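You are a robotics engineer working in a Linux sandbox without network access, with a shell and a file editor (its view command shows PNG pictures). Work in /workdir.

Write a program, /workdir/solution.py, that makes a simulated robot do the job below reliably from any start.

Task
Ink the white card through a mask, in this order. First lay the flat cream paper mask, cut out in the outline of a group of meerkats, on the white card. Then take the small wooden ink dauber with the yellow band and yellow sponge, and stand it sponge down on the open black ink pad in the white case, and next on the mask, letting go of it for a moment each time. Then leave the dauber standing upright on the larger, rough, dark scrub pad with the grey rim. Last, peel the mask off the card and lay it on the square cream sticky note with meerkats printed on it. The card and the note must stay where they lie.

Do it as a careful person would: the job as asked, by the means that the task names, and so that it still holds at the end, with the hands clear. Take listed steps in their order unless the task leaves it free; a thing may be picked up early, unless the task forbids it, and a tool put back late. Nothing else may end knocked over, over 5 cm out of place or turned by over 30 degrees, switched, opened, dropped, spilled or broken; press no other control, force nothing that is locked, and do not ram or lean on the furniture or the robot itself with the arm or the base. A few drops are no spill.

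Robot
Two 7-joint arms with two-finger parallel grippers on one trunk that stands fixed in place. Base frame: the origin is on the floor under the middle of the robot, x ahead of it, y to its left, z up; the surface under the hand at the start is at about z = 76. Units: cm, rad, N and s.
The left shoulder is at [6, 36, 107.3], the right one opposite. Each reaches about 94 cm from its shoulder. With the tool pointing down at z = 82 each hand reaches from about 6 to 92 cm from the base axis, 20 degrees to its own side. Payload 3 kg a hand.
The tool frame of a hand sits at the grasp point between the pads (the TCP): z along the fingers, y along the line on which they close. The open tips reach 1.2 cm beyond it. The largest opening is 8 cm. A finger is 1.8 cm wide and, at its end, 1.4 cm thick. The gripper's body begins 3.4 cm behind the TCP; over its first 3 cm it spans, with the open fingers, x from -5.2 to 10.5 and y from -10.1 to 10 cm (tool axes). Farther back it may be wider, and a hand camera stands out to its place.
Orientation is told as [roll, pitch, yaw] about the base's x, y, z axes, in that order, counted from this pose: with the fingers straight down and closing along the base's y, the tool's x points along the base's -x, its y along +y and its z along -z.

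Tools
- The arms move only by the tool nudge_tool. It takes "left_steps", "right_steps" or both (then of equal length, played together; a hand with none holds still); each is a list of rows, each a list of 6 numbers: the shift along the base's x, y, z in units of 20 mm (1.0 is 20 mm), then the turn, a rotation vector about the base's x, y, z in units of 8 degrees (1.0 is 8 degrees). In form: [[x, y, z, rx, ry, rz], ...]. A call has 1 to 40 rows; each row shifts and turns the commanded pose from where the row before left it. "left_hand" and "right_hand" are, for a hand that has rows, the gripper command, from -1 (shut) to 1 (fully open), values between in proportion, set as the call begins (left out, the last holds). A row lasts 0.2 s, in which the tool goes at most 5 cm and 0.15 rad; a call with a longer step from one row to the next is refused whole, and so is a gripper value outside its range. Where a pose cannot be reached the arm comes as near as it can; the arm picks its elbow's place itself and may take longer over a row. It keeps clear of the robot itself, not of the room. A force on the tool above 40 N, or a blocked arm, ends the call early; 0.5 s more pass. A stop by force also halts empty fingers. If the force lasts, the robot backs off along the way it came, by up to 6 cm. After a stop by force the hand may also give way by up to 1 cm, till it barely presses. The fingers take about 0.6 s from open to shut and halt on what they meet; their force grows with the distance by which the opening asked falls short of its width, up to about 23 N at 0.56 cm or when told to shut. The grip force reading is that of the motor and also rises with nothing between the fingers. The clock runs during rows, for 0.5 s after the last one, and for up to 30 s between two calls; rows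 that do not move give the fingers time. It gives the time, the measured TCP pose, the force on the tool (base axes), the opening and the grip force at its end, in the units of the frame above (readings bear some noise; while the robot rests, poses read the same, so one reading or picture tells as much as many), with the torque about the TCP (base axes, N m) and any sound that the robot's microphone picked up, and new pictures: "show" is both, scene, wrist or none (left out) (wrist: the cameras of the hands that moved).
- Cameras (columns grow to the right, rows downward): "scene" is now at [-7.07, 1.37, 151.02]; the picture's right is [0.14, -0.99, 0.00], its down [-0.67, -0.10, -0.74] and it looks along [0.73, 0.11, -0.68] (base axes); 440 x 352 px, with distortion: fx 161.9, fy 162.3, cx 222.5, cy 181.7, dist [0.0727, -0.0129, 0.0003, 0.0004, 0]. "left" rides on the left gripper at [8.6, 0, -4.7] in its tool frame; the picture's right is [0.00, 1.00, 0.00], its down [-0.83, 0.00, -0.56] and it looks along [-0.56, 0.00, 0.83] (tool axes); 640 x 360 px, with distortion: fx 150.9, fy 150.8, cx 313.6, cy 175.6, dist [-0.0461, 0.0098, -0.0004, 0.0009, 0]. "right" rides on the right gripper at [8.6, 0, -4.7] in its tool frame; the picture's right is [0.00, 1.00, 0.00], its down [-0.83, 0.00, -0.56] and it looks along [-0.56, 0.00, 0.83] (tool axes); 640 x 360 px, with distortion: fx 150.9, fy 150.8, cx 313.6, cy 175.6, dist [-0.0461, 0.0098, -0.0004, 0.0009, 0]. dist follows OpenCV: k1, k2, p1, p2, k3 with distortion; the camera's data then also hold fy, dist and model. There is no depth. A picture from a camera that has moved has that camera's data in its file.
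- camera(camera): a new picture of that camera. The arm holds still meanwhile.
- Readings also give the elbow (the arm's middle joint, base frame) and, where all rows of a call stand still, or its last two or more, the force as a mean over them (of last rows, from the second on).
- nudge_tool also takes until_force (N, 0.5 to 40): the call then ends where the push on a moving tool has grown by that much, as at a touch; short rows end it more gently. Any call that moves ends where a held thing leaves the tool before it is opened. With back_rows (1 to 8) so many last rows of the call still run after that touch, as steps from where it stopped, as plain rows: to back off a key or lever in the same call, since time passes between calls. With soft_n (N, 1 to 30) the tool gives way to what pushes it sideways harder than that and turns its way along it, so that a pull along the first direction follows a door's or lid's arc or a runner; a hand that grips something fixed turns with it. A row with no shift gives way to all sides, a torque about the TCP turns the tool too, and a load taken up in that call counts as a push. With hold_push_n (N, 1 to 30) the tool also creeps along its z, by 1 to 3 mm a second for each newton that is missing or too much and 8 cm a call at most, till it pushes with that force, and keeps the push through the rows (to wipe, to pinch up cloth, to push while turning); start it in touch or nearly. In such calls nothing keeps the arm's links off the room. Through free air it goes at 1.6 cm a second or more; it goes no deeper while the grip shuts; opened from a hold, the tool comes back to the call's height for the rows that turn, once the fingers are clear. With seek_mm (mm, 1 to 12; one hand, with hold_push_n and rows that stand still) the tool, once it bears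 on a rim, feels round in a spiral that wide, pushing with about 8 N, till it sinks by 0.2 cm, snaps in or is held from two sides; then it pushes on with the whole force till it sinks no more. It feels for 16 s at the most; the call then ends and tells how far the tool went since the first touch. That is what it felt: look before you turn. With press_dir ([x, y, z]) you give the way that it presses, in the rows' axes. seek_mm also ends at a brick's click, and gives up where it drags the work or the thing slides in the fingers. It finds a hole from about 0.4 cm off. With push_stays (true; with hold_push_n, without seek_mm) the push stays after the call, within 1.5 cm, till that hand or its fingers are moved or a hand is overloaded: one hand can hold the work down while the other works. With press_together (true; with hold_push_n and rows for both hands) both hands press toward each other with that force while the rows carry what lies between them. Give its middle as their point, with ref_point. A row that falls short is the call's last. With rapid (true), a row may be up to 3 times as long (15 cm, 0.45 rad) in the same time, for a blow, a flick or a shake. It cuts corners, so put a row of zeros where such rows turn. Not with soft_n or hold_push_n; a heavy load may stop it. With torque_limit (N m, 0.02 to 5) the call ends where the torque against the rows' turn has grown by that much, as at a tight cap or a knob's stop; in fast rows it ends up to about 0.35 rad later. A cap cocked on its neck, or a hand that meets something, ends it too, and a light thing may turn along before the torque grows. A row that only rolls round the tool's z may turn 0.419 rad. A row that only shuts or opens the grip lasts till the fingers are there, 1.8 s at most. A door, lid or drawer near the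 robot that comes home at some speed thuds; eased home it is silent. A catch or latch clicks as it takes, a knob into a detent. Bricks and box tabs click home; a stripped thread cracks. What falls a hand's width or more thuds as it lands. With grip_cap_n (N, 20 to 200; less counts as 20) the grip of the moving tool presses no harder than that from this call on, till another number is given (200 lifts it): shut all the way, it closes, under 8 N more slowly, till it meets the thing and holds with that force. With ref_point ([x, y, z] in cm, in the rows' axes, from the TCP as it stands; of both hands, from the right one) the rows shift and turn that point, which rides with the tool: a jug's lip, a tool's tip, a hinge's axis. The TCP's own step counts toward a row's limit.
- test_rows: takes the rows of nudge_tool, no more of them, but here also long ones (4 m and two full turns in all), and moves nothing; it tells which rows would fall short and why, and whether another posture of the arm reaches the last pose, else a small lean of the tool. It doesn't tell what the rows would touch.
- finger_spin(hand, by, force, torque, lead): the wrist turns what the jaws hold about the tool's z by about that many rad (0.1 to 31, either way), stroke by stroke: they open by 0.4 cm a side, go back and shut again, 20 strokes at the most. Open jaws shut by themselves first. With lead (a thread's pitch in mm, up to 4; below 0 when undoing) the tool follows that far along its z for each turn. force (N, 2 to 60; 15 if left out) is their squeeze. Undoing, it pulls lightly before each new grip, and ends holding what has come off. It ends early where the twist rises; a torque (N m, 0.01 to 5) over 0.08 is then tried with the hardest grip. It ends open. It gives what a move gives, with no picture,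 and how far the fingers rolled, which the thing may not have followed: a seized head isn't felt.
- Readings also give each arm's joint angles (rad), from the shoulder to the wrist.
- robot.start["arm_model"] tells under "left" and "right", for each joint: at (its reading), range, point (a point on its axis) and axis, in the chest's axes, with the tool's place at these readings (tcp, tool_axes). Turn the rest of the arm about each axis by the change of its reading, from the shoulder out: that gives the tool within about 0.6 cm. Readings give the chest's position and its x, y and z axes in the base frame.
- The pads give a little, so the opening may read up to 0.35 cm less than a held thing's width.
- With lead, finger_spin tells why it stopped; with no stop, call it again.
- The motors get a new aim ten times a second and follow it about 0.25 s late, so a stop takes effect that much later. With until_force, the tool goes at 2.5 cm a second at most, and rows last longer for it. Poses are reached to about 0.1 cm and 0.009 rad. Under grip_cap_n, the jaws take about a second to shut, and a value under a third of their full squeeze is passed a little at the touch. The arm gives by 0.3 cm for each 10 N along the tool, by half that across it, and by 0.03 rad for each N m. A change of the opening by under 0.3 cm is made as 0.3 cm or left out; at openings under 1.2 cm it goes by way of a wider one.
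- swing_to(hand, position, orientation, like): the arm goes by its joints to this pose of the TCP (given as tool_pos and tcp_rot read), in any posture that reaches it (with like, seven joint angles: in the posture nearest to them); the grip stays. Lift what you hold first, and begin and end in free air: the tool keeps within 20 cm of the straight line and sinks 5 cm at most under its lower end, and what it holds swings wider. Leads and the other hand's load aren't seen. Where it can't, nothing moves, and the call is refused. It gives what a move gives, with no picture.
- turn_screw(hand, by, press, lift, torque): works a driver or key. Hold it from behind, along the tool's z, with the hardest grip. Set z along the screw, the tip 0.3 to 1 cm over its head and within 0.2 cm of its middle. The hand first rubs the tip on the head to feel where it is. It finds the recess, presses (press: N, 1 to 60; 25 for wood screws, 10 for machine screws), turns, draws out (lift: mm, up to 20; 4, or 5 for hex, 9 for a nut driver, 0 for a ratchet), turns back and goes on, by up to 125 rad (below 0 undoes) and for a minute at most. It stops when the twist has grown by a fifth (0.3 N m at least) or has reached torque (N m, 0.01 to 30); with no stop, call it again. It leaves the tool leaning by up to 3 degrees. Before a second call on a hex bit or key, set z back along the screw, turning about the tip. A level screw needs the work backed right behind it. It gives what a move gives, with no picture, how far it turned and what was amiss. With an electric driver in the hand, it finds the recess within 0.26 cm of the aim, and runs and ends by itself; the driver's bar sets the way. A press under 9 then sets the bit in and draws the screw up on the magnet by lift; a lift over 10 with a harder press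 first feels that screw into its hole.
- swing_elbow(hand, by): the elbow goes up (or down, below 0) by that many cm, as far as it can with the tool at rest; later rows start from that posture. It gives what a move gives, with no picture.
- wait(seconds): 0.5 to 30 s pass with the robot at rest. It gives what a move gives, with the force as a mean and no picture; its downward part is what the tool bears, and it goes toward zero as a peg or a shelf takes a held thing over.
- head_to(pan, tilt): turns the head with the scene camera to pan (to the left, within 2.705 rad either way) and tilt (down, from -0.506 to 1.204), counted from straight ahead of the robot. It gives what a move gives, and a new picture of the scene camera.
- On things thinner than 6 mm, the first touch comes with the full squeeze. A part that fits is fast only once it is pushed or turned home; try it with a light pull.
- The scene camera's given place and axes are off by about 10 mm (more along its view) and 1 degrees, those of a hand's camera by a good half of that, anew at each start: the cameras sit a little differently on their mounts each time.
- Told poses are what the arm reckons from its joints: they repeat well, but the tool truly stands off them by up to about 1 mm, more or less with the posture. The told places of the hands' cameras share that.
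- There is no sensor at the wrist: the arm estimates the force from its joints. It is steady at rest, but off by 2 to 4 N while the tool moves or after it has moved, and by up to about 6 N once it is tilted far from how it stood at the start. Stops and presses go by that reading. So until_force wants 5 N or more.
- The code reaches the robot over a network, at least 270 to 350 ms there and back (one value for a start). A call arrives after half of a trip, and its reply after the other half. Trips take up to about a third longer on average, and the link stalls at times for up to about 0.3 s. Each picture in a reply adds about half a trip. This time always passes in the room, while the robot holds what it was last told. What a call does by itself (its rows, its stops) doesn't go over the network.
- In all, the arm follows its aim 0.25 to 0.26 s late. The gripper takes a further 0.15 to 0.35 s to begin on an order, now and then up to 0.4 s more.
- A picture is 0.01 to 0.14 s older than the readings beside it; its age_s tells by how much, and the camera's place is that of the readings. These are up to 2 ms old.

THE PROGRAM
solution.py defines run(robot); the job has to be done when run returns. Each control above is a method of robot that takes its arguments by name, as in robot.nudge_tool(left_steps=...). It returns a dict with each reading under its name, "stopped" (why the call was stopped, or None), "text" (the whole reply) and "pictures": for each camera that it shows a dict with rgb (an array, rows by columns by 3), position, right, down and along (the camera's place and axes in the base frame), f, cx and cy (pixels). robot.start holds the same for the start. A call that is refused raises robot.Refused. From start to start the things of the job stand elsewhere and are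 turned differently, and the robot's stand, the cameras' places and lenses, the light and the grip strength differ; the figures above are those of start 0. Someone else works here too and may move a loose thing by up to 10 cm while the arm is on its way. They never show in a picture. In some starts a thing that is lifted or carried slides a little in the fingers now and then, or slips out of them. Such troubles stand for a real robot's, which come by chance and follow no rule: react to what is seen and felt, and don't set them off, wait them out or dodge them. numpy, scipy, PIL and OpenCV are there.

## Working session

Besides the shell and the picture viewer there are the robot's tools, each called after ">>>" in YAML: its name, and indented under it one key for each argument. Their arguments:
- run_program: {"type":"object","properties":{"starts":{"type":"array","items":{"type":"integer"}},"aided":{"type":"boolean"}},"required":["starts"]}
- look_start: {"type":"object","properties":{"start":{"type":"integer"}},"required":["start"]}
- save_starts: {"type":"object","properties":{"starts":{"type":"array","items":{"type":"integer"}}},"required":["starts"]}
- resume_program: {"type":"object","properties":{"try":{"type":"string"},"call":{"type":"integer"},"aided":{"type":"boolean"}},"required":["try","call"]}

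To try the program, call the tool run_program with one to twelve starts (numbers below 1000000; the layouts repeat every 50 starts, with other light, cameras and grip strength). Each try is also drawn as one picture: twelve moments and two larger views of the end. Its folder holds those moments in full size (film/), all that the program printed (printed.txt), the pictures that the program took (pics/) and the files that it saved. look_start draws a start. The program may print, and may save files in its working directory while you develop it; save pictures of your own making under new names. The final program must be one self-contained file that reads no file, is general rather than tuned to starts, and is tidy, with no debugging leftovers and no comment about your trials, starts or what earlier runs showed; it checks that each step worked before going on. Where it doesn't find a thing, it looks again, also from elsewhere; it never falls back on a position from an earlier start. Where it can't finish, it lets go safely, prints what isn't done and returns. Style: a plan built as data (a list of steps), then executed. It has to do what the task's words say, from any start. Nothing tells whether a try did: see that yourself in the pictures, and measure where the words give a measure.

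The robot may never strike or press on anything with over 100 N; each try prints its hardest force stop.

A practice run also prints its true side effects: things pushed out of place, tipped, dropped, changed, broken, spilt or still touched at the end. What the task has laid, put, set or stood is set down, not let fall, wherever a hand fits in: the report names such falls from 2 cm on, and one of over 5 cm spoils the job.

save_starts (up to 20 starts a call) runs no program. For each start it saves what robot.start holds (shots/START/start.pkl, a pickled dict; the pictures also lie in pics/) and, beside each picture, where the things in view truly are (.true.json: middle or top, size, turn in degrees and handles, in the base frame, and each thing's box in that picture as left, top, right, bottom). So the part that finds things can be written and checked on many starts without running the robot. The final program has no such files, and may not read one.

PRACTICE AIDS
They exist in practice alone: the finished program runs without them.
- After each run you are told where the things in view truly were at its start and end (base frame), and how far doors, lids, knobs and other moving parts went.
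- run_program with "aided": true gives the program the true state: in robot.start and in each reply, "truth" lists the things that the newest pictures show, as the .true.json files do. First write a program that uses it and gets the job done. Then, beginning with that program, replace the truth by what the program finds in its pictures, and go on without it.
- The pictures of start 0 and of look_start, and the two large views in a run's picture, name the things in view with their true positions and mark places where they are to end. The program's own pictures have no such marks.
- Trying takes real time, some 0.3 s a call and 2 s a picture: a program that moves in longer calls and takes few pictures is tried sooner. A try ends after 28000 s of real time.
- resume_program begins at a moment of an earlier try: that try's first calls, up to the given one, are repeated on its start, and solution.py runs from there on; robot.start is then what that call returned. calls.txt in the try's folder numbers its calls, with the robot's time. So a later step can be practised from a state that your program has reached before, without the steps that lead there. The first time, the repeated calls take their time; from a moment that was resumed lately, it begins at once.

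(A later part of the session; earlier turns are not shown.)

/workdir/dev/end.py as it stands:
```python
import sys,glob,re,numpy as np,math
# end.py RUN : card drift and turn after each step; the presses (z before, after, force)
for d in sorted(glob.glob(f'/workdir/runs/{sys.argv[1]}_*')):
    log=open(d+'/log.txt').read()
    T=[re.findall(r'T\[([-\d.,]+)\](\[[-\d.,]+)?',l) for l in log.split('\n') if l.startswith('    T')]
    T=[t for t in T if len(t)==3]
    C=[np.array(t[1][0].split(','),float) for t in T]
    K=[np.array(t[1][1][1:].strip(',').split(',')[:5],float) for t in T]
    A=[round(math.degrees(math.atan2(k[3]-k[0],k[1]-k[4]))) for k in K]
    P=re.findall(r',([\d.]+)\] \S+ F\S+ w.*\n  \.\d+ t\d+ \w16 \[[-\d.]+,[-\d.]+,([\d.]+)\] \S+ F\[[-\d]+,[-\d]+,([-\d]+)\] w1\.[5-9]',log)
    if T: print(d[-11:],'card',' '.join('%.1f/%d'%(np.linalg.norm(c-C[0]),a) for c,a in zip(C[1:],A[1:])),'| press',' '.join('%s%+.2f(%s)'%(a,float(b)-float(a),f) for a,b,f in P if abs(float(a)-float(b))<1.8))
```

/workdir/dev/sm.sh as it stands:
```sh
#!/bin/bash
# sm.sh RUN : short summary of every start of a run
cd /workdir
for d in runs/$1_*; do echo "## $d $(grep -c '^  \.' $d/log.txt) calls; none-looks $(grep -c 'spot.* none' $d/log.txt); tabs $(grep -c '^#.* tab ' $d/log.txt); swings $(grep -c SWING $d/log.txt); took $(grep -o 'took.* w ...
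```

```bash
cd /workdir; dev/sm.sh 069; python3 dev/end.py 069
```

```text
## runs/069_start63 237 calls; none-looks 1; tabs 1; swings 3; took w0.09 w0.11 ; blot 0.69
## runs/069_start64 646 calls; none-looks 52; tabs 1; swings 5; took w0.06 ; blot -1.00
!! stand the dauber on the mask: the dauber slipped out of the fingers
!! leave the dauber on the scrub pad: the dauber slipped out of the fingers
!! leave the dauber on the scrub pad: the dauber slipped out of the fingers
!! leave the dauber on the scrub pad: the left hand was stopped in row 1 (left hand): the held thing left the tool; the commanded pose is now the meas
!! leave the dauber on the scrub pad: the fingers do not get round the dauber
!! leave the dauber on the scrub pad: the fingers do not get round the dauber
!! leave the dauber on the scrub pad: the fingers do not get round the dauber
!! leave the dauber on the scrub pad: the fingers do not get round the dauber
!! leave the dauber on the scrub pad: the fingers do not get round the dauber
!! leave the dauber on the scrub pad: the fingers do not get round the dauber
!! leave the dauber on the scrub pad: the fingers do not get round the dauber
!! Not done: leave the dauber on the scrub pad; lay the mask on the sticky note
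## runs/069_start65 395 calls; none-looks 4; tabs 1; swings 0; took w0.11 w0.11 ; blot 1.27
!! stand the dauber on the mask: the right hand was stopped in row 2 (right hand): the force on the tool passed its limit at 41 N (the readings are fr
!! stand the dauber on the mask: the right hand was stopped in row 2 (left hand): the force on the tool passed its limit at 44 N (the readings are fro
!! stand the dauber on the mask: the dauber does not stand on the mask
  .127 t240 r2 [57.02,1.30,84.46] [0.007,-0.030,1.534] F[1,-0,1] w1.78 g24 q[0.9,0.6,-0.3,1.9,0.3,0.7,-1.1] e[23,-19,130] STOP stopped in row 2 (right hand): the force on the tool passed its limit at 41 N (the readings are from after the st
  .163 t311 r2 [58.22,2.09,84.43] [0.014,-0.040,1.508] F[0,-1,2] w1.78 g24 q[0.8,0.6,-0.2,1.8,0.3,0.7,-1.1] e[24,-19,129] STOP stopped in row 2 (left hand): the force on the tool passed its limit at 44 N (the readings are from after the sto
## runs/069_start66 325 calls; none-looks 12; tabs 1; swings 6; took w0.11 w0.11 ; blot 0.75
!! leave the dauber on the scrub pad: the dauber slipped out of the fingers
!! leave the dauber on the scrub pad: the dauber slipped out of the fingers
## runs/069_start68 238 calls; none-looks 4; tabs 1; swings 0; took w0.08 w0.12 ; blot 0.66
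## runs/069_start69 285 calls; none-looks 4; tabs 1; swings 4; took w0.03 w0.11 ; blot 0.66
## runs/069_start70 504 calls; none-looks 5; tabs 1; swings 3; took w0.00 w0.10 ; blot 0.51
!! make room round the mask: the dauber slipped out of the fingers
!! stand the dauber on the mask: the right hand was stopped in row 12 (right hand): the force on the tool passed its limit at 43 N (the readings are f
!! stand the dauber on the mask: the right hand was stopped in row 12 (right hand): the force on the tool passed its limit at 46 N (the readings are f
!! stand the dauber on the mask: the right hand was stopped in row 2 (right hand): the force on the tool passed its limit at 46 N (the readings are fr
!! stand the dauber on the mask: the right hand was stopped in row 4 (right hand): the force on the tool passed its limit at 46 N (the readings are fr
!! stand the dauber on the mask: the right hand was stopped in row 2 (right hand): the force on the tool passed its limit at 44 N (the readings are fr
!! stand the dauber on the mask: the right hand was stopped in row 2 (right hand): the force on the tool passed its limit at 40 N (the readings are fr
!! leave the dauber on the scrub pad: the dauber slipped out of the fingers
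  .180 t353 r12 [62.97,-0.66,84.50] [0.016,-0.044,1.515] F[0,-1,-1] w1.81 g38 q[1.1,0.8,-0.6,1.7,0.6,0.8,-1.3] e[23,-15,126] STOP stopped in row 12 (right hand): the force on the tool passed its limit at 43 N (the readings are from after th
  .215 t422 r12 [62.31,1.59,84.32] [0.016,-0.047,1.511] F[0,-1,1] w1.74 g38 q[1.1,0.8,-0.6,1.7,0.6,0.8,-1.3] e[23,-15,125] STOP stopped in row 12 (right hand): the force on the tool passed its limit at 46 N (the readings are from after the 
  .245 t482 r2 [64.63,1.57,84.16] [-0.028,0.016,1.611] F[1,0,-1] w4.91 g0 q[1.0,0.8,-0.5,1.6,0.5,0.8,-1.3] e[24,-15,124] STOP stopped in row 2 (right hand): the force on the tool passed its limit at 46 N (the readings are from after the sto
  .269 t527 r4 [62.34,1.14,84.46] [0.007,-0.026,1.520] F[1,-1,0] w4.91 g0 q[1.0,0.8,-0.5,1.7,0.5,0.8,-1.3] e[23,-15,126] STOP stopped in row 4 (right hand): the force on the tool passed its limit at 46 N (the readings are from after the sto
  .287 t561 r2 [61.70,3.02,84.42] [0.012,-0.044,1.510] F[1,-2,0] w4.91 g0 q[1.0,0.8,-0.5,1.7,0.5,0.8,-1.2] e[23,-15,125] STOP stopped in row 2 (right hand): the force on the tool passed its limit at 44 N (the readings are from after the sto
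  .324 t626 r2 [65.92,4.33,84.28] [-0.002,-0.021,1.557] F[0,-1,0] w1.79 g39 q[1.0,0.9,-0.5,1.4,0.5,0.9,-1.2] e[26,-15,122] STOP stopped in row 2 (right hand): the force on the tool passed its limit at 40 N (the readings are from after the s
## runs/069_start71 263 calls; none-looks 2; tabs 1; swings 0; took w0.07 w0.11 ; blot 0.91
## runs/069_start72 231 calls; none-looks 3; tabs 1; swings 0; took w0.10 w0.10 ; blot 0.68
## runs/069_start73 264 calls; none-looks 3; tabs 1; swings 0; took w0.11 w0.11 ; blot 0.63
069_start63 card 0.1/0 0.1/0 0.3/-4 0.3/-3 0.2/-3 | press 82.62-0.05(9) 80.32-0.41(10) 81.42-0.03(10)
069_start64 card 0.3/0 0.3/0 0.2/-3 0.2/-3 | press 82.58-0.03(12) 83.43-0.17(10) 80.37-0.03(10)
069_start65 card 0.3/0 0.3/0 3.7/4 3.7/4 3.5/6 | press 82.58-0.04(10) 82.61-0.05(10) 82.57-0.03(8) 80.29-0.04(10) 83.23-0.15(10) 81.44-0.01(11)
069_start66 card 0.2/0 0.2/0 0.2/0 0.2/0 0.2/0 | press 79.99-0.01(11) 82.66-0.02(9) 80.39-0.04(10) 82.13-0.02(10)
069_start68 card 0.4/0 0.4/0 0.4/1 0.4/1 0.4/1 | press 82.54-0.03(11) 80.32-0.02(9) 81.42-0.01(9)
069_start69 card 0.2/0 0.2/0 0.2/-1 0.2/0 0.2/0 | press 79.98+0.00(9) 82.61-0.04(10) 80.36-0.05(10) 81.43+0.00(9)
069_start70 card 1.4/-15 1.4/-15 4.6/20 4.6/19 4.4/15 | press 83.16-0.09(11) 82.60-0.01(10) 82.74-0.03(8) 82.60-0.04(12) 81.16-0.91(8) 82.17-0.02(8)
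069_start71 card 0.2/0 0.2/0 0.2/0 0.2/0 0.3/1 | press 79.95-0.02(10) 82.57-0.04(10) 80.36-0.08(10) 81.35-0.01(10)
069_start72 card 0.3/0 0.3/0 0.2/0 0.3/0 0.3/0 | press 82.62-0.02(10) 80.41-0.04(9) 81.34+0.00(10)
069_start73 card 0.1/-1 0.1/-1 0.3/-1 0.3/-1 0.1/0 | press 79.95-0.01(9) 82.58+0.00(10) 80.35-0.07(10) 81.49-0.02(8)
```

```bash
cd /workdir/src; ls; wc -l *.py; cat a_head.py; cat c_hand.py
```

```text
a_head.py
b_vision.py
c_hand.py
d_job.py
mk.sh
z_dev.py
  109 a_head.py
  282 b_vision.py
  167 c_hand.py
  420 d_job.py
   53 z_dev.py
 1031 total
"""Ink a card through a paper mask with a two-armed robot.

Lengths are in cm, angles in rad, all in the robot's base frame. Things are found with the hand
cameras, whose mounts are first corrected against the fingertips. The mask is handled by its
faces only: a fingertip turns up the tall meerkat's head, and that tab is pinched.
"""
import contextlib
import math
from dataclasses import dataclass, replace

import cv2
import numpy as np
from scipy import ndimage, optimize
from scipy.spatial.transform import Rotation

TABLE = 76.0
PAPER = TABLE + 0.33            # top of the card and the note, which lie on the grid pad
FINGER_TIP = 1.18               # how far the fingertips reach beyond the tool's centre point
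CRUISE = TABLE + 8.2            # hand height at which even a held thing clears the others
# Distances from the shoulder's axis with the fingers down: the least, an easy one, the most.
CRAMPED, ROOMY, REACH = 29.0, 35.0, 79.0
UP = np.array([0.0, 0.0, 1.0])
FINGERS_DOWN = np.diag([-1.0, 1.0, -1.0])

# The mask's outline about its middle; x runs from the straight base to the tall meerkat's head.
MASK_OUTLINE = np.array([
    (-1.4, -3.38), (-0.9, -3.33), (-0.39, -2.82), (0.6, -2.61), (0.78, -2.4), (0.81, -1.95),
    (0.63, -1.8), (0.24, -1.95), (-0.57, -1.83), (-0.6, -1.44), (-0.21, -1.0), (0.51, -0.87),
    (1.29, -1.14), (1.68, -0.84), (2.04, -0.84), (2.55, -1.05), (2.8, -0.45), (2.67, -0.09),
    (2.4, -0.14), (1.41, 0.09), (1.23, 0.27), (1.23, 0.84), (0.72, 0.84), (0.42, 1.02),
    (0.27, 1.32), (0.24, 1.8), (0.57, 2.28), (0.45, 2.97), (0.21, 3.03), (-0.15, 2.61),
    (-0.48, 2.55), (-0.66, 3.09), (-0.96, 3.39), (-1.4, 3.34)])
MASK_BASE, HEAD_TIP, HEAD_Y = -1.4, 2.75, -0.5
INK_SPOT = (0.0, -0.35)         # on the mask, with the sponge's rim reaching through to the card
CARD_SPOT = (-0.7, -1.2)        # on the card, leaving the other hand room to hold its corner
CARD_CORNER = (5.0, 5.9)
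NOTE_FLAT = -1.1                # the middle of the note's flat part; its far end curls up

# The dauber from its sponge up: height, radius and yellowness.
DAUBER_PROFILE = np.array([
    (0.0, 0.9, 1.0), (0.1, 0.97, 1.0), (0.62, 0.97, 1.0), (0.68, 1.02, 0.5), (1.1, 1.0, 0.5),
    (1.6, 0.6, 0.5), (2.8, 0.58, 0.5), (3.95, 0.87, 0.5), (4.0, 0.89, 1.0), (4.6, 0.86, 1.0),
    (4.65, 0.8, 0.5), (5.0, 0.45, 0.5)])
DAUBER_MIDDLE, DAUBER_BAND, DAUBER_RADIUS = 2.5, 4.3, 0.95
DAUBER_GRIP = 4.0               # height of the grasp above the sponge


@dataclass(frozen=True)
class Patch:
    """A rectangle that stands out from its surroundings in one layer of a picture."""
    name: str
    size: tuple
    z: float
    layer: str
    contrast: float


CARD = Patch("white card", (10.2, 12.7), PAPER, "light", 0.045)
NOTE = Patch("sticky note", (7.6, 7.6), PAPER, "blue", -0.055)
INK_PAD = Patch("ink pad", (9.0, 6.5), TABLE + 2.6, "light", -1.0)
SCRUB_PAD = Patch("scrub pad", (14.0, 9.5), TABLE + 1.4, "light", -0.8)
PATCHES = {patch.name: patch for patch in (CARD, NOTE, INK_PAD, SCRUB_PAD)}
PAPERS = (CARD.name, NOTE.name)
MASK, DAUBER, SPARE_SPOT = "mask", "dauber", "spare spot"


class Setback(Exception):
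    """An attempt did not work out; the step may be tried again."""


class Refusal(Setback):
    """The robot would not make a move."""


class Slip(Setback):
    """What a hand held has left its fingers, about over `point`."""

    def __init__(self, thing, point):
        super().__init__(f"the {thing} slipped out of the fingers")
        self.thing, self.point = thing, point


def turn(angle):
    return Rotation.from_euler("z", angle).as_matrix()


def wrap(angle, middle=0.0, period=2 * math.pi):
    return (angle - middle + period / 2) % period - period / 2 + middle


@dataclass
class Place:
    """Where a thing lies or stands, and how well the picture bore that out."""
    at: np.ndarray
    heading: float = 0.0
    score: float = 1.0
    fallen: bool = False

    def point(self, x, y, z=0.0):
        """Base-frame points from coordinates in the thing's own frame."""
        return self.at + np.stack(np.broadcast_arrays(x, y, z), -1) @ turn(self.heading).T

    def own(self, point):
        return (np.asarray(point) - self.at) @ turn(self.heading)

    def distance(self, other):
        return float(np.linalg.norm(self.at[:2] - other.at[:2]))


# ---------------------------------------------------------------- moving

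def facing(yaw, lean=0.0):
    """The tool with its fingers down, turned by `yaw` and leaning over to its camera's side."""
    return turn(yaw) @ FINGERS_DOWN @ Rotation.from_euler("y", -lean).as_matrix()


class Hand:
    """One arm with its gripper and its camera."""

    def __init__(self, robot, side):
        self.robot, self.side, self.reply = robot, side, robot.start
        self.outward = 1 if side == "left" else -1
        self.yaw = -self.outward * math.pi / 2      # at work the camera looks in from outside
        self.mount = self.wood = self.load = None

    @property
    def at(self):
        return np.array(self.reply[self.side + "_tool_pos"], float)

    @property
    def tool(self):
        angles = self.reply[self.side + "_tcp_rot"]
        return Rotation.from_euler("xyz", angles).as_matrix() @ FINGERS_DOWN

    @property
    def opening(self):
        return float(self.reply[self.side + "_gripper_width"])

    def yaw_of(self, tool):
        """A tool's yaw, counted within the one full turn that the wrist allows."""
        return wrap(math.atan2(-tool[0, 1], tool[1, 1]), -self.outward * math.pi / 3)

    def look(self):
        self.play([np.zeros(3)], show="wrist")
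        picture = self.reply["pictures"][self.side]
        return View(picture, self.at, self.tool, self.opening, self.mount)

    def bearing(self, point):
        """A point's distance and direction from the shoulder's axis."""
        x, y = point[0] - 6.0, point[1] - 36.0 * self.outward
        return math.hypot(x, y), math.atan2(y, x)

    def within_reach(self, point, least=0.0):
        """The nearest point that is neither too far from the shoulder nor nearer than `least`."""
        distance, direction = self.bearing(point)
        return point + (np.clip(distance, least, REACH) - distance) * turn(direction)[:, 0]

    def stance(self, point, lean=0.0):
        """The tool for work at a point; near the shoulder a lean puts the wrist beyond it."""
        if not lean:
            return facing(self.yaw)
        distance, direction = self.bearing(point)
        return facing(direction if distance < ROOMY else -self.yaw, lean)

    def command(self, control, **options):
        """Call a control that moves this arm, and heed a slip or a stop that was not asked for."""
        try:
            self.reply = control(**options)
        except self.robot.Refused as refusal:
            raise Refusal(f"a move was refused: {refusal}") from refusal
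        stop = self.reply["stopped"] or ""
        if self.load and "left the tool" in stop or self.load == DAUBER and self.opening < 0.8:
            thing, self.load = self.load, None
            raise Slip(thing, np.append(self.at[:2], TABLE))
        if stop and "until_force" not in options:
            raise Setback(f"the {self.side} hand was {stop}")

    def play(self, shifts, spin=(0, 0, 0), opening=None, **options):
        """Run one row for each shift, sharing out the rotation vector `spin` among them."""
        share = np.asarray(spin) / len(shifts) / math.radians(8)
        options[self.side + "_steps"] = [[*map(float, np.asarray(shift) / 2), *map(float, share)]
                                         for shift in shifts]
        if opening is not None:
            options[self.side + "_hand"] = opening / 4 - 1
        self.command(self.robot.nudge_tool, **options)

    def is_at(self, point, tool, within):
        askew = Rotation.from_matrix(tool @ self.tool.T).magnitude()
        return np.linalg.norm(point - self.at) < within and askew < 0.1

    def move(self, to, tool=None, opening=None, pace=4.0, within=0.3):
        """Go straight to a pose, at most `pace` cm a row; tells whether the hand got there."""
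        tool = self.tool if tool is None else tool
        for share in (1.0, 0.7, 0.7):
            shift = share * (to - self.at)
            spin = share * Rotation.from_matrix(tool @ self.tool.T).as_rotvec()
            rows = math.ceil(max(np.linalg.norm(shift) / pace, np.linalg.norm(spin) / 0.13, 2))
            rows = min(rows, 40)
            self.play([shift / rows] * rows, spin, opening)
            if self.is_at(to, tool, within):
                return True
        return False

    def rise(self, height):
        if self.at[2] < height - 0.3:
            self.move(np.append(self.at[:2], height), pace=1.5, within=1.0)

    def untwist(self):
        """Bring the elbow back over the arm if work near the shoulder has swung it aside."""
        if abs(self.reply[self.side + "_joint angles"][2]) < 0.7:
            return
        self.rise(CRUISE + 7)
        shoulder = -self.outward * self.bearing(self.at)[1]
        wrist = shoulder + self.outward * self.yaw_of(self.tool)
        with contextlib.suppress(Refusal):
            self.command(self.robot.swing_to, hand=self.side, position=self.at.tolist(),
                         orientation=self.reply[self.side + "_tcp_rot"],
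                         like=[shoulder, 0.0, 0.0, 2.4, 0.0, 0.8, wrist])

    def travel(self, to, tool, opening=None):
        """Go to a pose over the top of everything on the table, turning only where the arm has
        room for it; tells whether the hand got there."""
        self.rise(CRUISE)
        over = np.append(to[:2], max(to[2], CRUISE))
        start, end = self.within_reach(self.at, ROOMY), self.within_reach(over, ROOMY)
        first, last = self.yaw_of(self.tool), self.yaw_of(tool)
        shares = np.linspace(0, 1, math.ceil(abs(last - first) / 2.0) + 1)[1:-1]
        turning = [(start + share * (end - start), facing(first + share * (last - first)))
                   for share in shares]
        for point, pose in [(start, self.tool), *turning, (end, tool), (over, tool)]:
            if not self.is_at(point, pose, 1.0):
                self.move(point, pose, opening, 2.5 if self.load else 4.0, within=1.0)
            if point is start:
                self.untwist()
        return self.is_at(over, tool, 1.0) and (
            to[2] >= CRUISE or self.move(to, tool, opening, pace=1.5))

    def arrive(self, to, tool, opening=None):
        if not self.travel(to, tool, opening):
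            raise Setback(f"the {self.side} hand does not reach {np.round(to, 1)}")

    def grip(self, *openings, force=200):
        for opening in openings:
            self.play([np.zeros(3)] * 4, opening=opening, grip_cap_n=force)

    def pinch(self):
        """Shut the fingers gently on paper, and anew if that leaves no gap between them."""
        for _ in range(3):
            self.grip(0.5, 0.0, 0.0, force=20)
            if self.opening > 0.02:
                return

    def release(self, *openings):
        self.load = None
        self.grip(*openings)

    def touch(self, depth, ease=0.0):
        """Sink until something is felt, then ease off upward."""
        self.play([-0.125 * UP] * math.ceil(depth / 0.125) + [np.zeros(3)] * 2, until_force=5)
        if not self.reply["stopped"]:
            raise Setback(f"the {self.side} hand felt nothing under it")
        if ease:
            self.play([ease / 2 * UP] * 2)

    def press(self, force, rows, stays=False):
        """For some rows, creep down to a push of this force and keep it up."""
        self.play([np.zeros(3)] * rows, hold_push_n=force, press_dir=[0, 0, -1], push_stays=stays)

    def look_from(self, point, yaw):
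        self.travel(self.within_reach(np.array(point, float), CRAMPED), facing(yaw))
        return self.look()

    def park(self):
        self.travel(np.array([42, 38 * self.outward, 100]), facing(0))
```

```bash
cd /workdir/src; cat d_job.py; cat z_dev.py
```

```text
# ---------------------------------------------------------------- the job

# Close looks at a thing: how far beyond it, to its side and above it the hand stands, and the
# camera's quarter turns inward.
FLAT_LOOKS = ((3, 0, 7.5, 1), (3, 0, 11.5, 1), (3, 3, 9, 1), (2, -3, 10, 1), (3, 0, 7.5, 1))
DAUBER_LOOKS = ((0, 0, 8.5, 1), (4, 2, 10, 1), (2, 0, 10, 0), (1, -3, 11, 1), (4, 3, 13, 0))
# Where a hand searches: x, y counted outward, z and the quarter turns.
OVERVIEW = ((62, 16, 100, 0), (38, 22, 100, 0), (34, 2, 96, 0), (36, 26, 94, 2), (50, 38, 98, 0),
            (74, 20, 94, 0), (60, -12, 96, 0), (36, 48, 94, 1))
LOW_SWEEP = tuple((x, y, 91, 1) for x in (62, 48, 74) for y in (4, 16, -10, 28))
LEAN = 0.35                     # toward the camera, as far as that still clears the low things
BACK_LEAN = -0.7                # the other way, for work that is close to the shoulder


def mask_contrast(z):
    """The cream mask is bluer than the table's wood and less blue than paper."""
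    return 0.2 if z < PAPER - 0.1 else -0.08


class Job:
    def __init__(self, robot):
        self.hand, self.helper = Hand(robot, "right"), Hand(robot, "left")
        self.paper_cameras = ["right", "left"]
        self.grasp = self.view = None
        self.seen = {}

    def use(self, side):
        """Work with this hand from now on, with the other out of its way."""
        if self.hand.side != side:
            self.hand, self.helper = self.helper, self.hand
        self.helper.park()
        if self.hand.mount is None:
            self.calibrate()

    def calibrate(self):
        """Find the camera's true mount from the fingertips, and the colour of the wood."""
        hand, mounts = self.hand, []
        for x, y, z in ((32, 12, 88), (38, 28, 88), (40, 0, 87), (38, 42, 90)):
            hand.travel(np.array([x, y * hand.outward, z]), facing(0))
            for opening in (8.0, 6.0, 4.0):
                hand.grip(opening)
                view = hand.look()
                mounts += [mount for mount in [find_mount(view)] if mount is not None]
            agreeing = [mount for mount in mounts
                        if np.linalg.norm((mount - np.median(mounts, 0))[:3]) < 0.15]
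            if len(agreeing) >= 3:
                hand.mount = np.mean(agreeing, 0)
                hand.wood = float(np.median(view.layers["yellow"][:130]))
                return
        raise Setback(f"the {hand.side} camera does not show its fingertips clearly")

    # ------------------------------------------------------------ finding things

    def lies_on(self, point, patch, margin):
        """Whether a point is at least `margin` inside a patch, as that was last seen."""
        return (patch.name in self.seen and
                all(np.abs(self.seen[patch.name].own(point)[:2]) < np.array(patch.size) / 2 - margin))

    def ground(self, point):
        """The height of what lies under a point."""
        under = [patch.z for patch in PATCHES.values() if self.lies_on(point, patch, 0)]
        return max(under, default=TABLE)

    def spot(self, name, view, around, radius):
        """The thing's place in this view, if it shows there well enough."""
        if name == MASK:
            places = [find_mask(view, z, mask_contrast(z), around, radius) for z in (TABLE, PAPER)]
            places, enough = [p for p in places if not self.lies_on(p.at, NOTE, 0)], 0.8
        elif name == DAUBER:
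            places, enough = [find_dauber(view, self.hand.wood, self.ground, around, radius)], 0.82
        else:
            places, enough = [find_patch(view, PATCHES[name], around, radius)], 0.47
        return max((p for p in places if p.score >= enough), key=score_of, default=None)

    def inspect(self, name, guess):
        """Look closely where the thing is thought to be, following it if it is near by."""
        hand = self.hand
        looks = list(DAUBER_LOOKS if name == DAUBER else FLAT_LOOKS)
        for _ in range(len(looks) + 2):
            beyond, aside, above, quarters = looks[0]
            stand = Place(guess.at, quarters * hand.yaw).point(beyond, aside * hand.outward, above)
            self.view = hand.look_from(stand, quarters * hand.yaw)
            place = self.spot(name, self.view, guess.at, 14)
            if place is None:
                looks.pop(0)
                if not looks:
                    break
            elif place.distance(guess) < 2.5:
                self.seen[name] = place
                return place
            guess = place or guess
        return None

    def guesses(self, name):
        """Places worth a close look: where the thing was last, then what a search turns up."""
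        hand = self.hand
        if name in self.seen:
            yield self.seen[name]
        for x, y, z, quarters in LOW_SWEEP if name in PAPERS else OVERVIEW:
            view = hand.look_from((x, y * hand.outward, z), quarters * hand.yaw)
            place = self.spot(name, view, hand.at, 1.2 * (z - TABLE) + 5)
            if place:
                yield place

    def search(self, name):
        return next(filter(None, (self.inspect(name, guess) for guess in self.guesses(name))), None)

    def search_paper(self, name):
        """White paper can dazzle a camera: the hand that fails at it gives way to the other."""
        worker = self.hand.side
        try:
            for side in tuple(self.paper_cameras):
                self.use(side)
                place = self.search(name)
                if place:
                    return place
                self.paper_cameras.reverse()
            return None
        finally:
            self.use(worker)

    def locate(self, name):
        place = self.search_paper(name) if name in PAPERS else self.search(name)
        if place is None:
            raise Setback(f"the {name} is not to be seen")
        return place

    # ------------------------------------------------------------ the dauber

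    def in_the_way(self, place):
        """Whether the hand would hit a dauber at this place when it handles the mask."""
        x, y = self.seen[MASK].own(place.at)[:2]
        return -12.5 < x < 15 and -13.5 < y < 11.5

    def spare_spot(self):
        """A bare piece of table near the dauber, within easy reach and out of the way."""
        hand = self.hand
        spots = [Place(np.array([x, y * hand.outward, TABLE]))
                 for x in (32, 38, 44, 50) for y in range(-14, 41, 6)]
        for spot in sorted(spots, key=self.seen[DAUBER].distance):
            if self.in_the_way(spot) or self.ground(spot.at) > TABLE or hand.bearing(spot.at)[0] < 38:
                continue
            view = hand.look_from(Place(spot.at, hand.yaw).point(3, 0, 11.5), hand.yaw)
            values, seen = view.sample("yellow", spot.point(*lattice(3.4, 3.4, 0.2)))
            if seen.all() and np.abs(ndimage.uniform_filter(values, 5) - hand.wood).max() < 0.09:
                return spot
        raise Setback("there is no free spot for the dauber")

    def back_lean(self, *places):
        """The lean with which the hand can work at all these places."""
        return BACK_LEAN * any(self.hand.bearing(place.at)[0] < CRAMPED for place in places)

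    def hold(self, lean, height):
        """Note how the dauber is held: by the hand's lean and height when it is to be put down."""
        self.hand.load, self.grasp = DAUBER, (lean, height)

    def set_down(self, foot, leeway=0.8):
        """Press the dauber down firmly enough for ink to pass, let go of it and draw back."""
        hand, (lean, height) = self.hand, self.grasp
        tool = hand.stance(foot, lean)
        hand.arrive(foot + (height + 1.6) * UP, tool)
        hand.touch(1.6 + leeway)
        hand.press(10, 16)
        hand.play([0.125 * UP] * 2)
        hand.release(hand.opening + 0.8, min(hand.opening + 3.2, 8.0))
        self.seen[DAUBER] = Place(foot)
        hand.move(hand.at - 3.0 * tool[:, 2], pace=1.0)
        hand.rise(foot[2] + 8.5)

    def straddle(self, point, tool, opening):
        """Lower the open fingers round a fallen dauber; tells whether they got down beside it."""
        hand = self.hand
        if not hand.travel(point + 4.4 * UP, tool, opening):
            return False
        hand.touch(3.6, ease=0.2)
        return hand.at[2] < point[2] + 2.55

    def free_dauber(self):
        """Move a dauber that has fallen in an awkward place, by its waist or by its ends."""
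        hand, spot = self.hand, self.spare_spot()
        for quarter, opening in ((0, 3.2), (1, 6.6)):
            dauber = self.locate(DAUBER)
            lean = self.back_lean(dauber)
            easy = hand.yaw_of(hand.stance(dauber.at, lean))
            tool = facing(wrap(dauber.heading + quarter * math.pi / 2, easy, math.pi), lean)
            if self.straddle(dauber.at, tool, opening):
                hand.grip(0.0)
                self.hold(lean, hand.at[2] - dauber.at[2])
                self.set_down(spot.at)
                return self.locate(DAUBER)
        raise Setback("the fingers do not get round the dauber")

    def take_fallen_dauber(self, dauber):
        """Grip the band from a lean; the sponge's end, should that be met instead, is thicker."""
        hand = self.hand
        for heading in (dauber.heading, dauber.heading + math.pi):
            band = Place(dauber.at, heading).point(DAUBER_BAND - DAUBER_MIDDLE + 0.25, 0)
            if not self.straddle(band, facing(heading + math.pi, LEAN), 3.6):
                break
            hand.grip(2.6, 0.0)
            if 1.4 < hand.opening < 1.93:
                self.hold(LEAN - math.pi / 2, DAUBER_BAND + 0.3)
                return True
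            hand.grip(3.6)
        return False

    def take_dauber(self, goal):
        """Grip the dauber in such a way that it can be stood at the goal."""
        hand, dauber = self.hand, self.locate(DAUBER)
        if dauber.fallen:
            if not (self.take_fallen_dauber(dauber) or self.take_fallen_dauber(self.free_dauber())):
                raise Setback("the fingers do not get hold of the fallen dauber")
            return
        lean = self.back_lean(dauber, goal)
        tool = hand.stance(dauber.at, lean)
        hand.arrive(dauber.at + 7.0 * UP, tool, 5.0)
        hand.grip(5.0)
        hand.move(dauber.at + DAUBER_GRIP * UP, tool, pace=0.75)
        hand.grip(2.6, 0.0)
        if not 1.0 < hand.opening < 2.4:
            hand.grip(5.0)
            raise Setback("the fingers missed the dauber")
        self.hold(lean, hand.at[2] - dauber.at[2])

    def stand_dauber(self, target):
        """Stand the dauber on a thing, let go of it and see that it stands there."""
        goal = self.spare_spot() if target == SPARE_SPOT else self.locate(target)
        self.take_dauber(goal)
        if target != SPARE_SPOT:
            goal = self.locate(target)
        foot = self.hand.within_reach(goal.point(*INK_SPOT) if target == MASK else goal.at)
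        self.set_down(foot)
        dauber = self.locate(DAUBER)
        if target in PATCHES:
            self.locate(target)
            placed = self.lies_on(dauber.at, PATCHES[target], 1.5)
        else:
            placed = dauber.distance(Place(foot)) < 0.9
        if dauber.fallen or not placed:
            raise Setback(f"the dauber does not stand on the {target}")

    # ------------------------------------------------------------ the mask

    @staticmethod
    def across(heading, dip=0.0):
        """The tool with its fingers closing along a heading; `dip` lowers the finger ahead."""
        return Rotation.from_rotvec(dip * turn(heading)[:, 1]).as_matrix() @ facing(heading + math.pi / 2)

    def hover(self, mask):
        """The mask's exact place and its head's reach, from between the open fingers."""
        hand, contrast = self.hand, mask_contrast(mask.at[2])
        hand.move(mask.point(0.75, HEAD_Y, 4.0), self.across(mask.heading), 4.8, pace=1.5)
        view = hand.look()
        exact = fit_mask(view, contrast, mask)
        if exact.score < 0.8 or exact.distance(mask) > 1.5:
            raise Setback("the mask is not where it was seen")
        self.seen[MASK] = exact
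        return exact, head_reach(view, contrast, exact)

    def raise_tab(self, mask, bite):
        """Catch the head's edge with the far fingertip and sweep it up and back."""
        hand = self.hand
        start = mask.point(HEAD_TIP + 0.4 - hand.opening / 2, HEAD_Y, FINGER_TIP + 0.55)
        hand.move(start, self.across(mask.heading, 0.008), pace=1.0, within=0.15)
        hand.touch(1.5)
        run_up = mask.own(hand.at)[0] + hand.opening / 2 - HEAD_TIP + bite
        sweep = [(-run_up / 4, 0, 0)] * 4 + [(-0.08, 0, 0.05)] * 2 + [(-0.07, 0, 0.07)] * 4
        floor = hand.at[2]
        hand.play(np.array(sweep) @ turn(mask.heading).T)
        hand.play(np.array([(0.15, 0, 0)] * 2 + [(0, 0, 0.5)] * 2) @ turn(mask.heading).T)
        return floor

    def peel(self, mask, reach, height):
        """Pinch the tab by its faces and peel the mask back over its base."""
        hand, tool = self.hand, self.across(mask.heading)
        tab = mask.point(reach - 0.1, HEAD_Y)
        hand.move(np.append(tab[:2], height + 1.0), tool, opening=1.4, pace=1.0)
        hand.grip(1.4)
        hand.move(np.append(tab[:2], height), tool, pace=0.3, within=0.09)
        hand.grip(0.9)
        hand.pinch()
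        hand.load = MASK
        pull = [(-0.07, 0, 0.1)] * 6 + [(-0.2, 0, 0.27)] * 12 + [(-0.1, 0, 0.3)] * 8
        hand.play(np.array(pull) @ turn(mask.heading).T)

    @contextlib.contextmanager
    def card_held_down(self):
        """Press the card's corner down with a finger of the other hand, which leans far back."""
        hand, helper, card = self.hand, self.helper, self.locate(CARD.name)
        aside = card.point(-3, 9 * hand.outward, 8.5)
        hand.travel(aside, hand.tool)
        try:
            near_finger_low = Rotation.from_euler("y", -0.04).as_matrix()
            helper.arrive(card.point(*CARD_CORNER, 2.5), near_finger_low @ facing(-helper.yaw, -0.83), 1.2)
            helper.touch(1.8)
            helper.press(6, 6, stays=True)
            yield
        finally:
            try:
                hand.move(aside, pace=2.0, within=1.0)
            finally:
                helper.park()

    def take_mask(self):
        hand, mask = self.hand, self.locate(MASK)
        floor = mask.at[2] + FINGER_TIP + 0.05
        with self.card_held_down() if self.lies_on(mask.at, CARD, -3) else contextlib.nullcontext():
            hand.travel(mask.point(0.75, HEAD_Y, 4.0), self.across(mask.heading), 4.8)
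            for bite, gap in ((0.12, 0.17), (0.2, 0.12), (0.05, 0.07), (0.3, 0.17), (0.15, 0.02)):
                mask, reach = self.hover(mask)
                if reach > HEAD_TIP - 0.25:
                    floor = self.raise_tab(mask, bite)
                    mask, reach = self.hover(mask)
                if reach <= HEAD_TIP - 0.25:
                    self.peel(mask, reach, floor + gap)
                    if fit_mask(hand.look(), mask_contrast(mask.at[2]), mask).score < 0.75:
                        return
                    hand.load = None
        raise Setback("the mask does not come up")

    def put_mask(self, goal):
        """Set the hanging mask's base down and swing the tab about it to just over the paper."""
        hand = self.hand
        angles, lengths = np.radians(np.linspace(53, 7.5, 13)), np.linspace(3.28, 3.48, 13)
        arc = goal.point(MASK_BASE + lengths * np.cos(angles), HEAD_Y,
                         FINGER_TIP + lengths * np.sin(angles))
        hand.arrive(arc[0] + 1.5 * UP, self.across(goal.heading))
        hand.move(arc[0], pace=0.4, within=0.25)
        hand.play(np.diff(arc, axis=0))
        hand.release(0.4, 1.0, 3.0)
        self.seen[MASK] = goal

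    def make_room(self):
        """Stand the dauber aside if it is in the way at the mask."""
        self.locate(MASK)
        if self.in_the_way(self.locate(DAUBER)):
            self.stand_dauber(SPARE_SPOT)

    def mask_to_card(self):
        self.locate(CARD.name)
        self.take_mask()
        card = self.locate(CARD.name)
        self.put_mask(Place(card.point(*CARD_SPOT), card.heading))
        if not self.lies_on(self.locate(MASK).at, CARD, 3.0):
            raise Setback("the mask does not lie on the card")

    def ink_mask(self):
        """Take the dauber from the ink pad to the mask; the card would slide if it were not held."""
        dauber = self.locate(DAUBER)
        if dauber.fallen or not self.lies_on(dauber.at, INK_PAD, 0):
            self.stand_dauber(INK_PAD.name)
        with self.card_held_down():
            self.stand_dauber(MASK)

    def mask_to_note(self):
        """The mask is the note's own colour, so it is its blot of ink that shows it there."""
        note = self.locate(NOTE.name)
        bare = shading(self.view, Place(note.point(NOTE_FLAT, 0), note.heading))
        self.take_mask()
        note = self.locate(NOTE.name)
        goal = Place(note.point(NOTE_FLAT, 0), note.heading)
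        self.put_mask(goal)
        self.locate(NOTE.name)
        if (shading(self.view, goal) - bare).max() < 0.1:
            raise Setback("the mask does not lie on the note")

    def let_go(self):
        """Set down what a hand still holds, and bring the hand up."""
        hand = self.hand
        if hand.load == MASK:
            self.put_mask(self.seen[MASK])
        elif hand.load == DAUBER:
            self.set_down(self.seen[DAUBER].at, leeway=3.0)
        hand.rise(CRUISE + 3)


@dataclass(frozen=True)
class Step:
    text: str
    side: str
    action: object
    arguments: tuple = ()
    attempts: int = 10


PLAN = [
    Step("make room round the mask", "right", Job.make_room),
    Step("lay the mask on the card", "right", Job.mask_to_card),
    Step("stand the dauber on the ink pad", "right", Job.stand_dauber, (INK_PAD.name,)),
    Step("stand the dauber on the mask", "right", Job.ink_mask),
    Step("leave the dauber on the scrub pad", "left", Job.stand_dauber, (SCRUB_PAD.name,)),
    Step("lay the mask on the sticky note", "right", Job.mask_to_note),
]


def carry_out(job, step):
    for _ in range(step.attempts):
        try:
            job.let_go()
            job.use(step.side)
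            step.action(job, *step.arguments)
            return True
        except Setback as setback:
            print(f"{step.text}: {setback}")
            if isinstance(setback, Slip):
                job.seen[setback.thing] = Place(setback.point)
    with contextlib.suppress(Setback):
        job.let_go()
    return False


def run(robot):
    job = Job(robot)
    for number, step in enumerate(PLAN):
        if not carry_out(job, step):
            print("Not done:", "; ".join(left.text for left in PLAN[number:]))
            break
    for hand in (job.hand, job.helper):
        with contextlib.suppress(Setback):
            hand.park()


# ---- development wrapper
import pickle, builtins, time
_log = open('log.txt', 'w'); _truth = {}; _rec = []; _n = [0]
def L(*a): _log.write(' '.join(str(x) for x in a) + '\n'); _log.flush()
def print(*a): L('!!', *a); builtins.print(*a)
def f2(v, d=2): return '[' + ','.join('%.*f' % (d, x) for x in np.ravel(v)) + ']'
_NM = {'mask': 'flat meerkat mask', 'white card': 'white stamped card', 'sticky note': 'stamped sticky note', 'dauber': 'yellow ink dauber', 'ink pad': 'black ink pad', 'scrub pad': 'stamp scrub pad'}
def TT(name):
    t = _truth.get(_NM[name])
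    if not t: return ''
    if 'own_corners' in t: return 'T' + f2(t['centre'], 1) + f2(t['own_corners'], 1) + str(t['top_z'])
    return 'T' + f2(t['centre'], 1) + ' tilt ' + str(t.get('tilt'))
class _Robot:
    def __init__(s, r): s.r = r; s.start = r.start; s.Refused = r.Refused; s.note(r.start)
    def note(s, x):
        t = x.get('truth')
        if t:
            for y in (t.get('things', t) if isinstance(t, dict) else t): _truth[y['name']] = y
    def __getattr__(s, name):
        def call(**kw):
            x = getattr(s.r, name)(**kw); _n[0] += 1; s.note(x)
            if name in ('nudge_tool', 'swing_to'):
                h = kw.get('hand') or ('left' if 'left_steps' in kw else 'right')
                L('  .%d t%.0f %s%s' % (_n[0], x['clock'], h[0], len(kw[h + '_steps']) if name == 'nudge_tool' else 'SWING'), f2(x[h + '_tool_pos']), f2(x[h + '_tcp_rot'], 3), 'F' + f2(x[h + '_contact_force'], 0), 'w%.2f g%.0f' % (x[h + '_gripper_width'], x[h + '_gripper_force']), 'q' + f2(x[h + '_joint angles'], 1), 'e' + f2(x[h + '_elbow'], 0), ('STOP ' + x['stopped']) if x['stopped'] else '', ('SOUND ' + str(x['sound'])) if x.get('sound') else '')
            return x
        return call
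def _wrap(cls, name, say):
    f = getattr(cls, name)
    def g(s, *a, **k):
        r = f(s, *a, **k); say(s, a, r); return r
    setattr(cls, name, g)
def _look(s, a, v):
    _rec.append(dict(n=_n[0], cam=s.side, pic=v.picture, tcp=v.tcp, tool=v.tool, w=v.opening, mount=s.mount, wood=s.wood, truth={k: _truth.get(n) for k, n in _NM.items()}))
_wrap(Hand, 'look', _look)
def _P(p): return 'none' if p is None else '%s %.1f s%.2f%s' % (f2(p.at), math.degrees(p.heading), p.score, ' FALLEN' if p.fallen else '')
_wrap(Job, 'spot', lambda s, a, r: L('#%d spot' % _n[0], a[0], _P(r), TT(a[0])[:18] if a[0] != 'dauber' else TT(a[0])))
_wrap(Job, 'hover', lambda s, a, r: L('#%d hover' % _n[0], _P(r[0]), 'reach %.2f' % r[1], TT('mask')))
_wrap(Job, 'calibrate', lambda s, a, r: L('#%d calib' % _n[0], f2(s.hand.mount), 'wood %.2f' % s.hand.wood))
_wrap(Job, 'take_mask', lambda s, a, r: L('#%d took' % _n[0], f2(s.hand.at), 'w%.2f' % s.hand.opening, TT('mask')))
_wrap(Job, 'raise_tab', lambda s, a, r: L('#%d tab' % _n[0], a[1], r))
_wrap(Job, 'straddle', lambda s, a, r: L('#%d straddle' % _n[0], r, '%.2f' % (s.hand.at[2] - a[0][2])))
_wrap(Job, 'take_dauber', lambda s, a, r: L('#%d gripped' % _n[0], 'w%.2f' % s.hand.opening))
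_sh = []; _shading = shading
def shading(*a): _sh.append(_shading(*a)); return _sh[-1]
_carry = carry_out
def carry_out(job, step):
    L('== %d' % _n[0], step.text); r = _carry(job, step); L('   ', TT('mask'), TT('white card')[:43], TT('dauber'), 'blot %.2f' % ((_sh[-1] - _sh[-2]).max() if len(_sh) > 1 else -1)); return r
_run = run
def run(robot):
    try: _run(_Robot(robot))
    finally: pickle.dump(_rec, open('rec.pkl', 'wb'))
```

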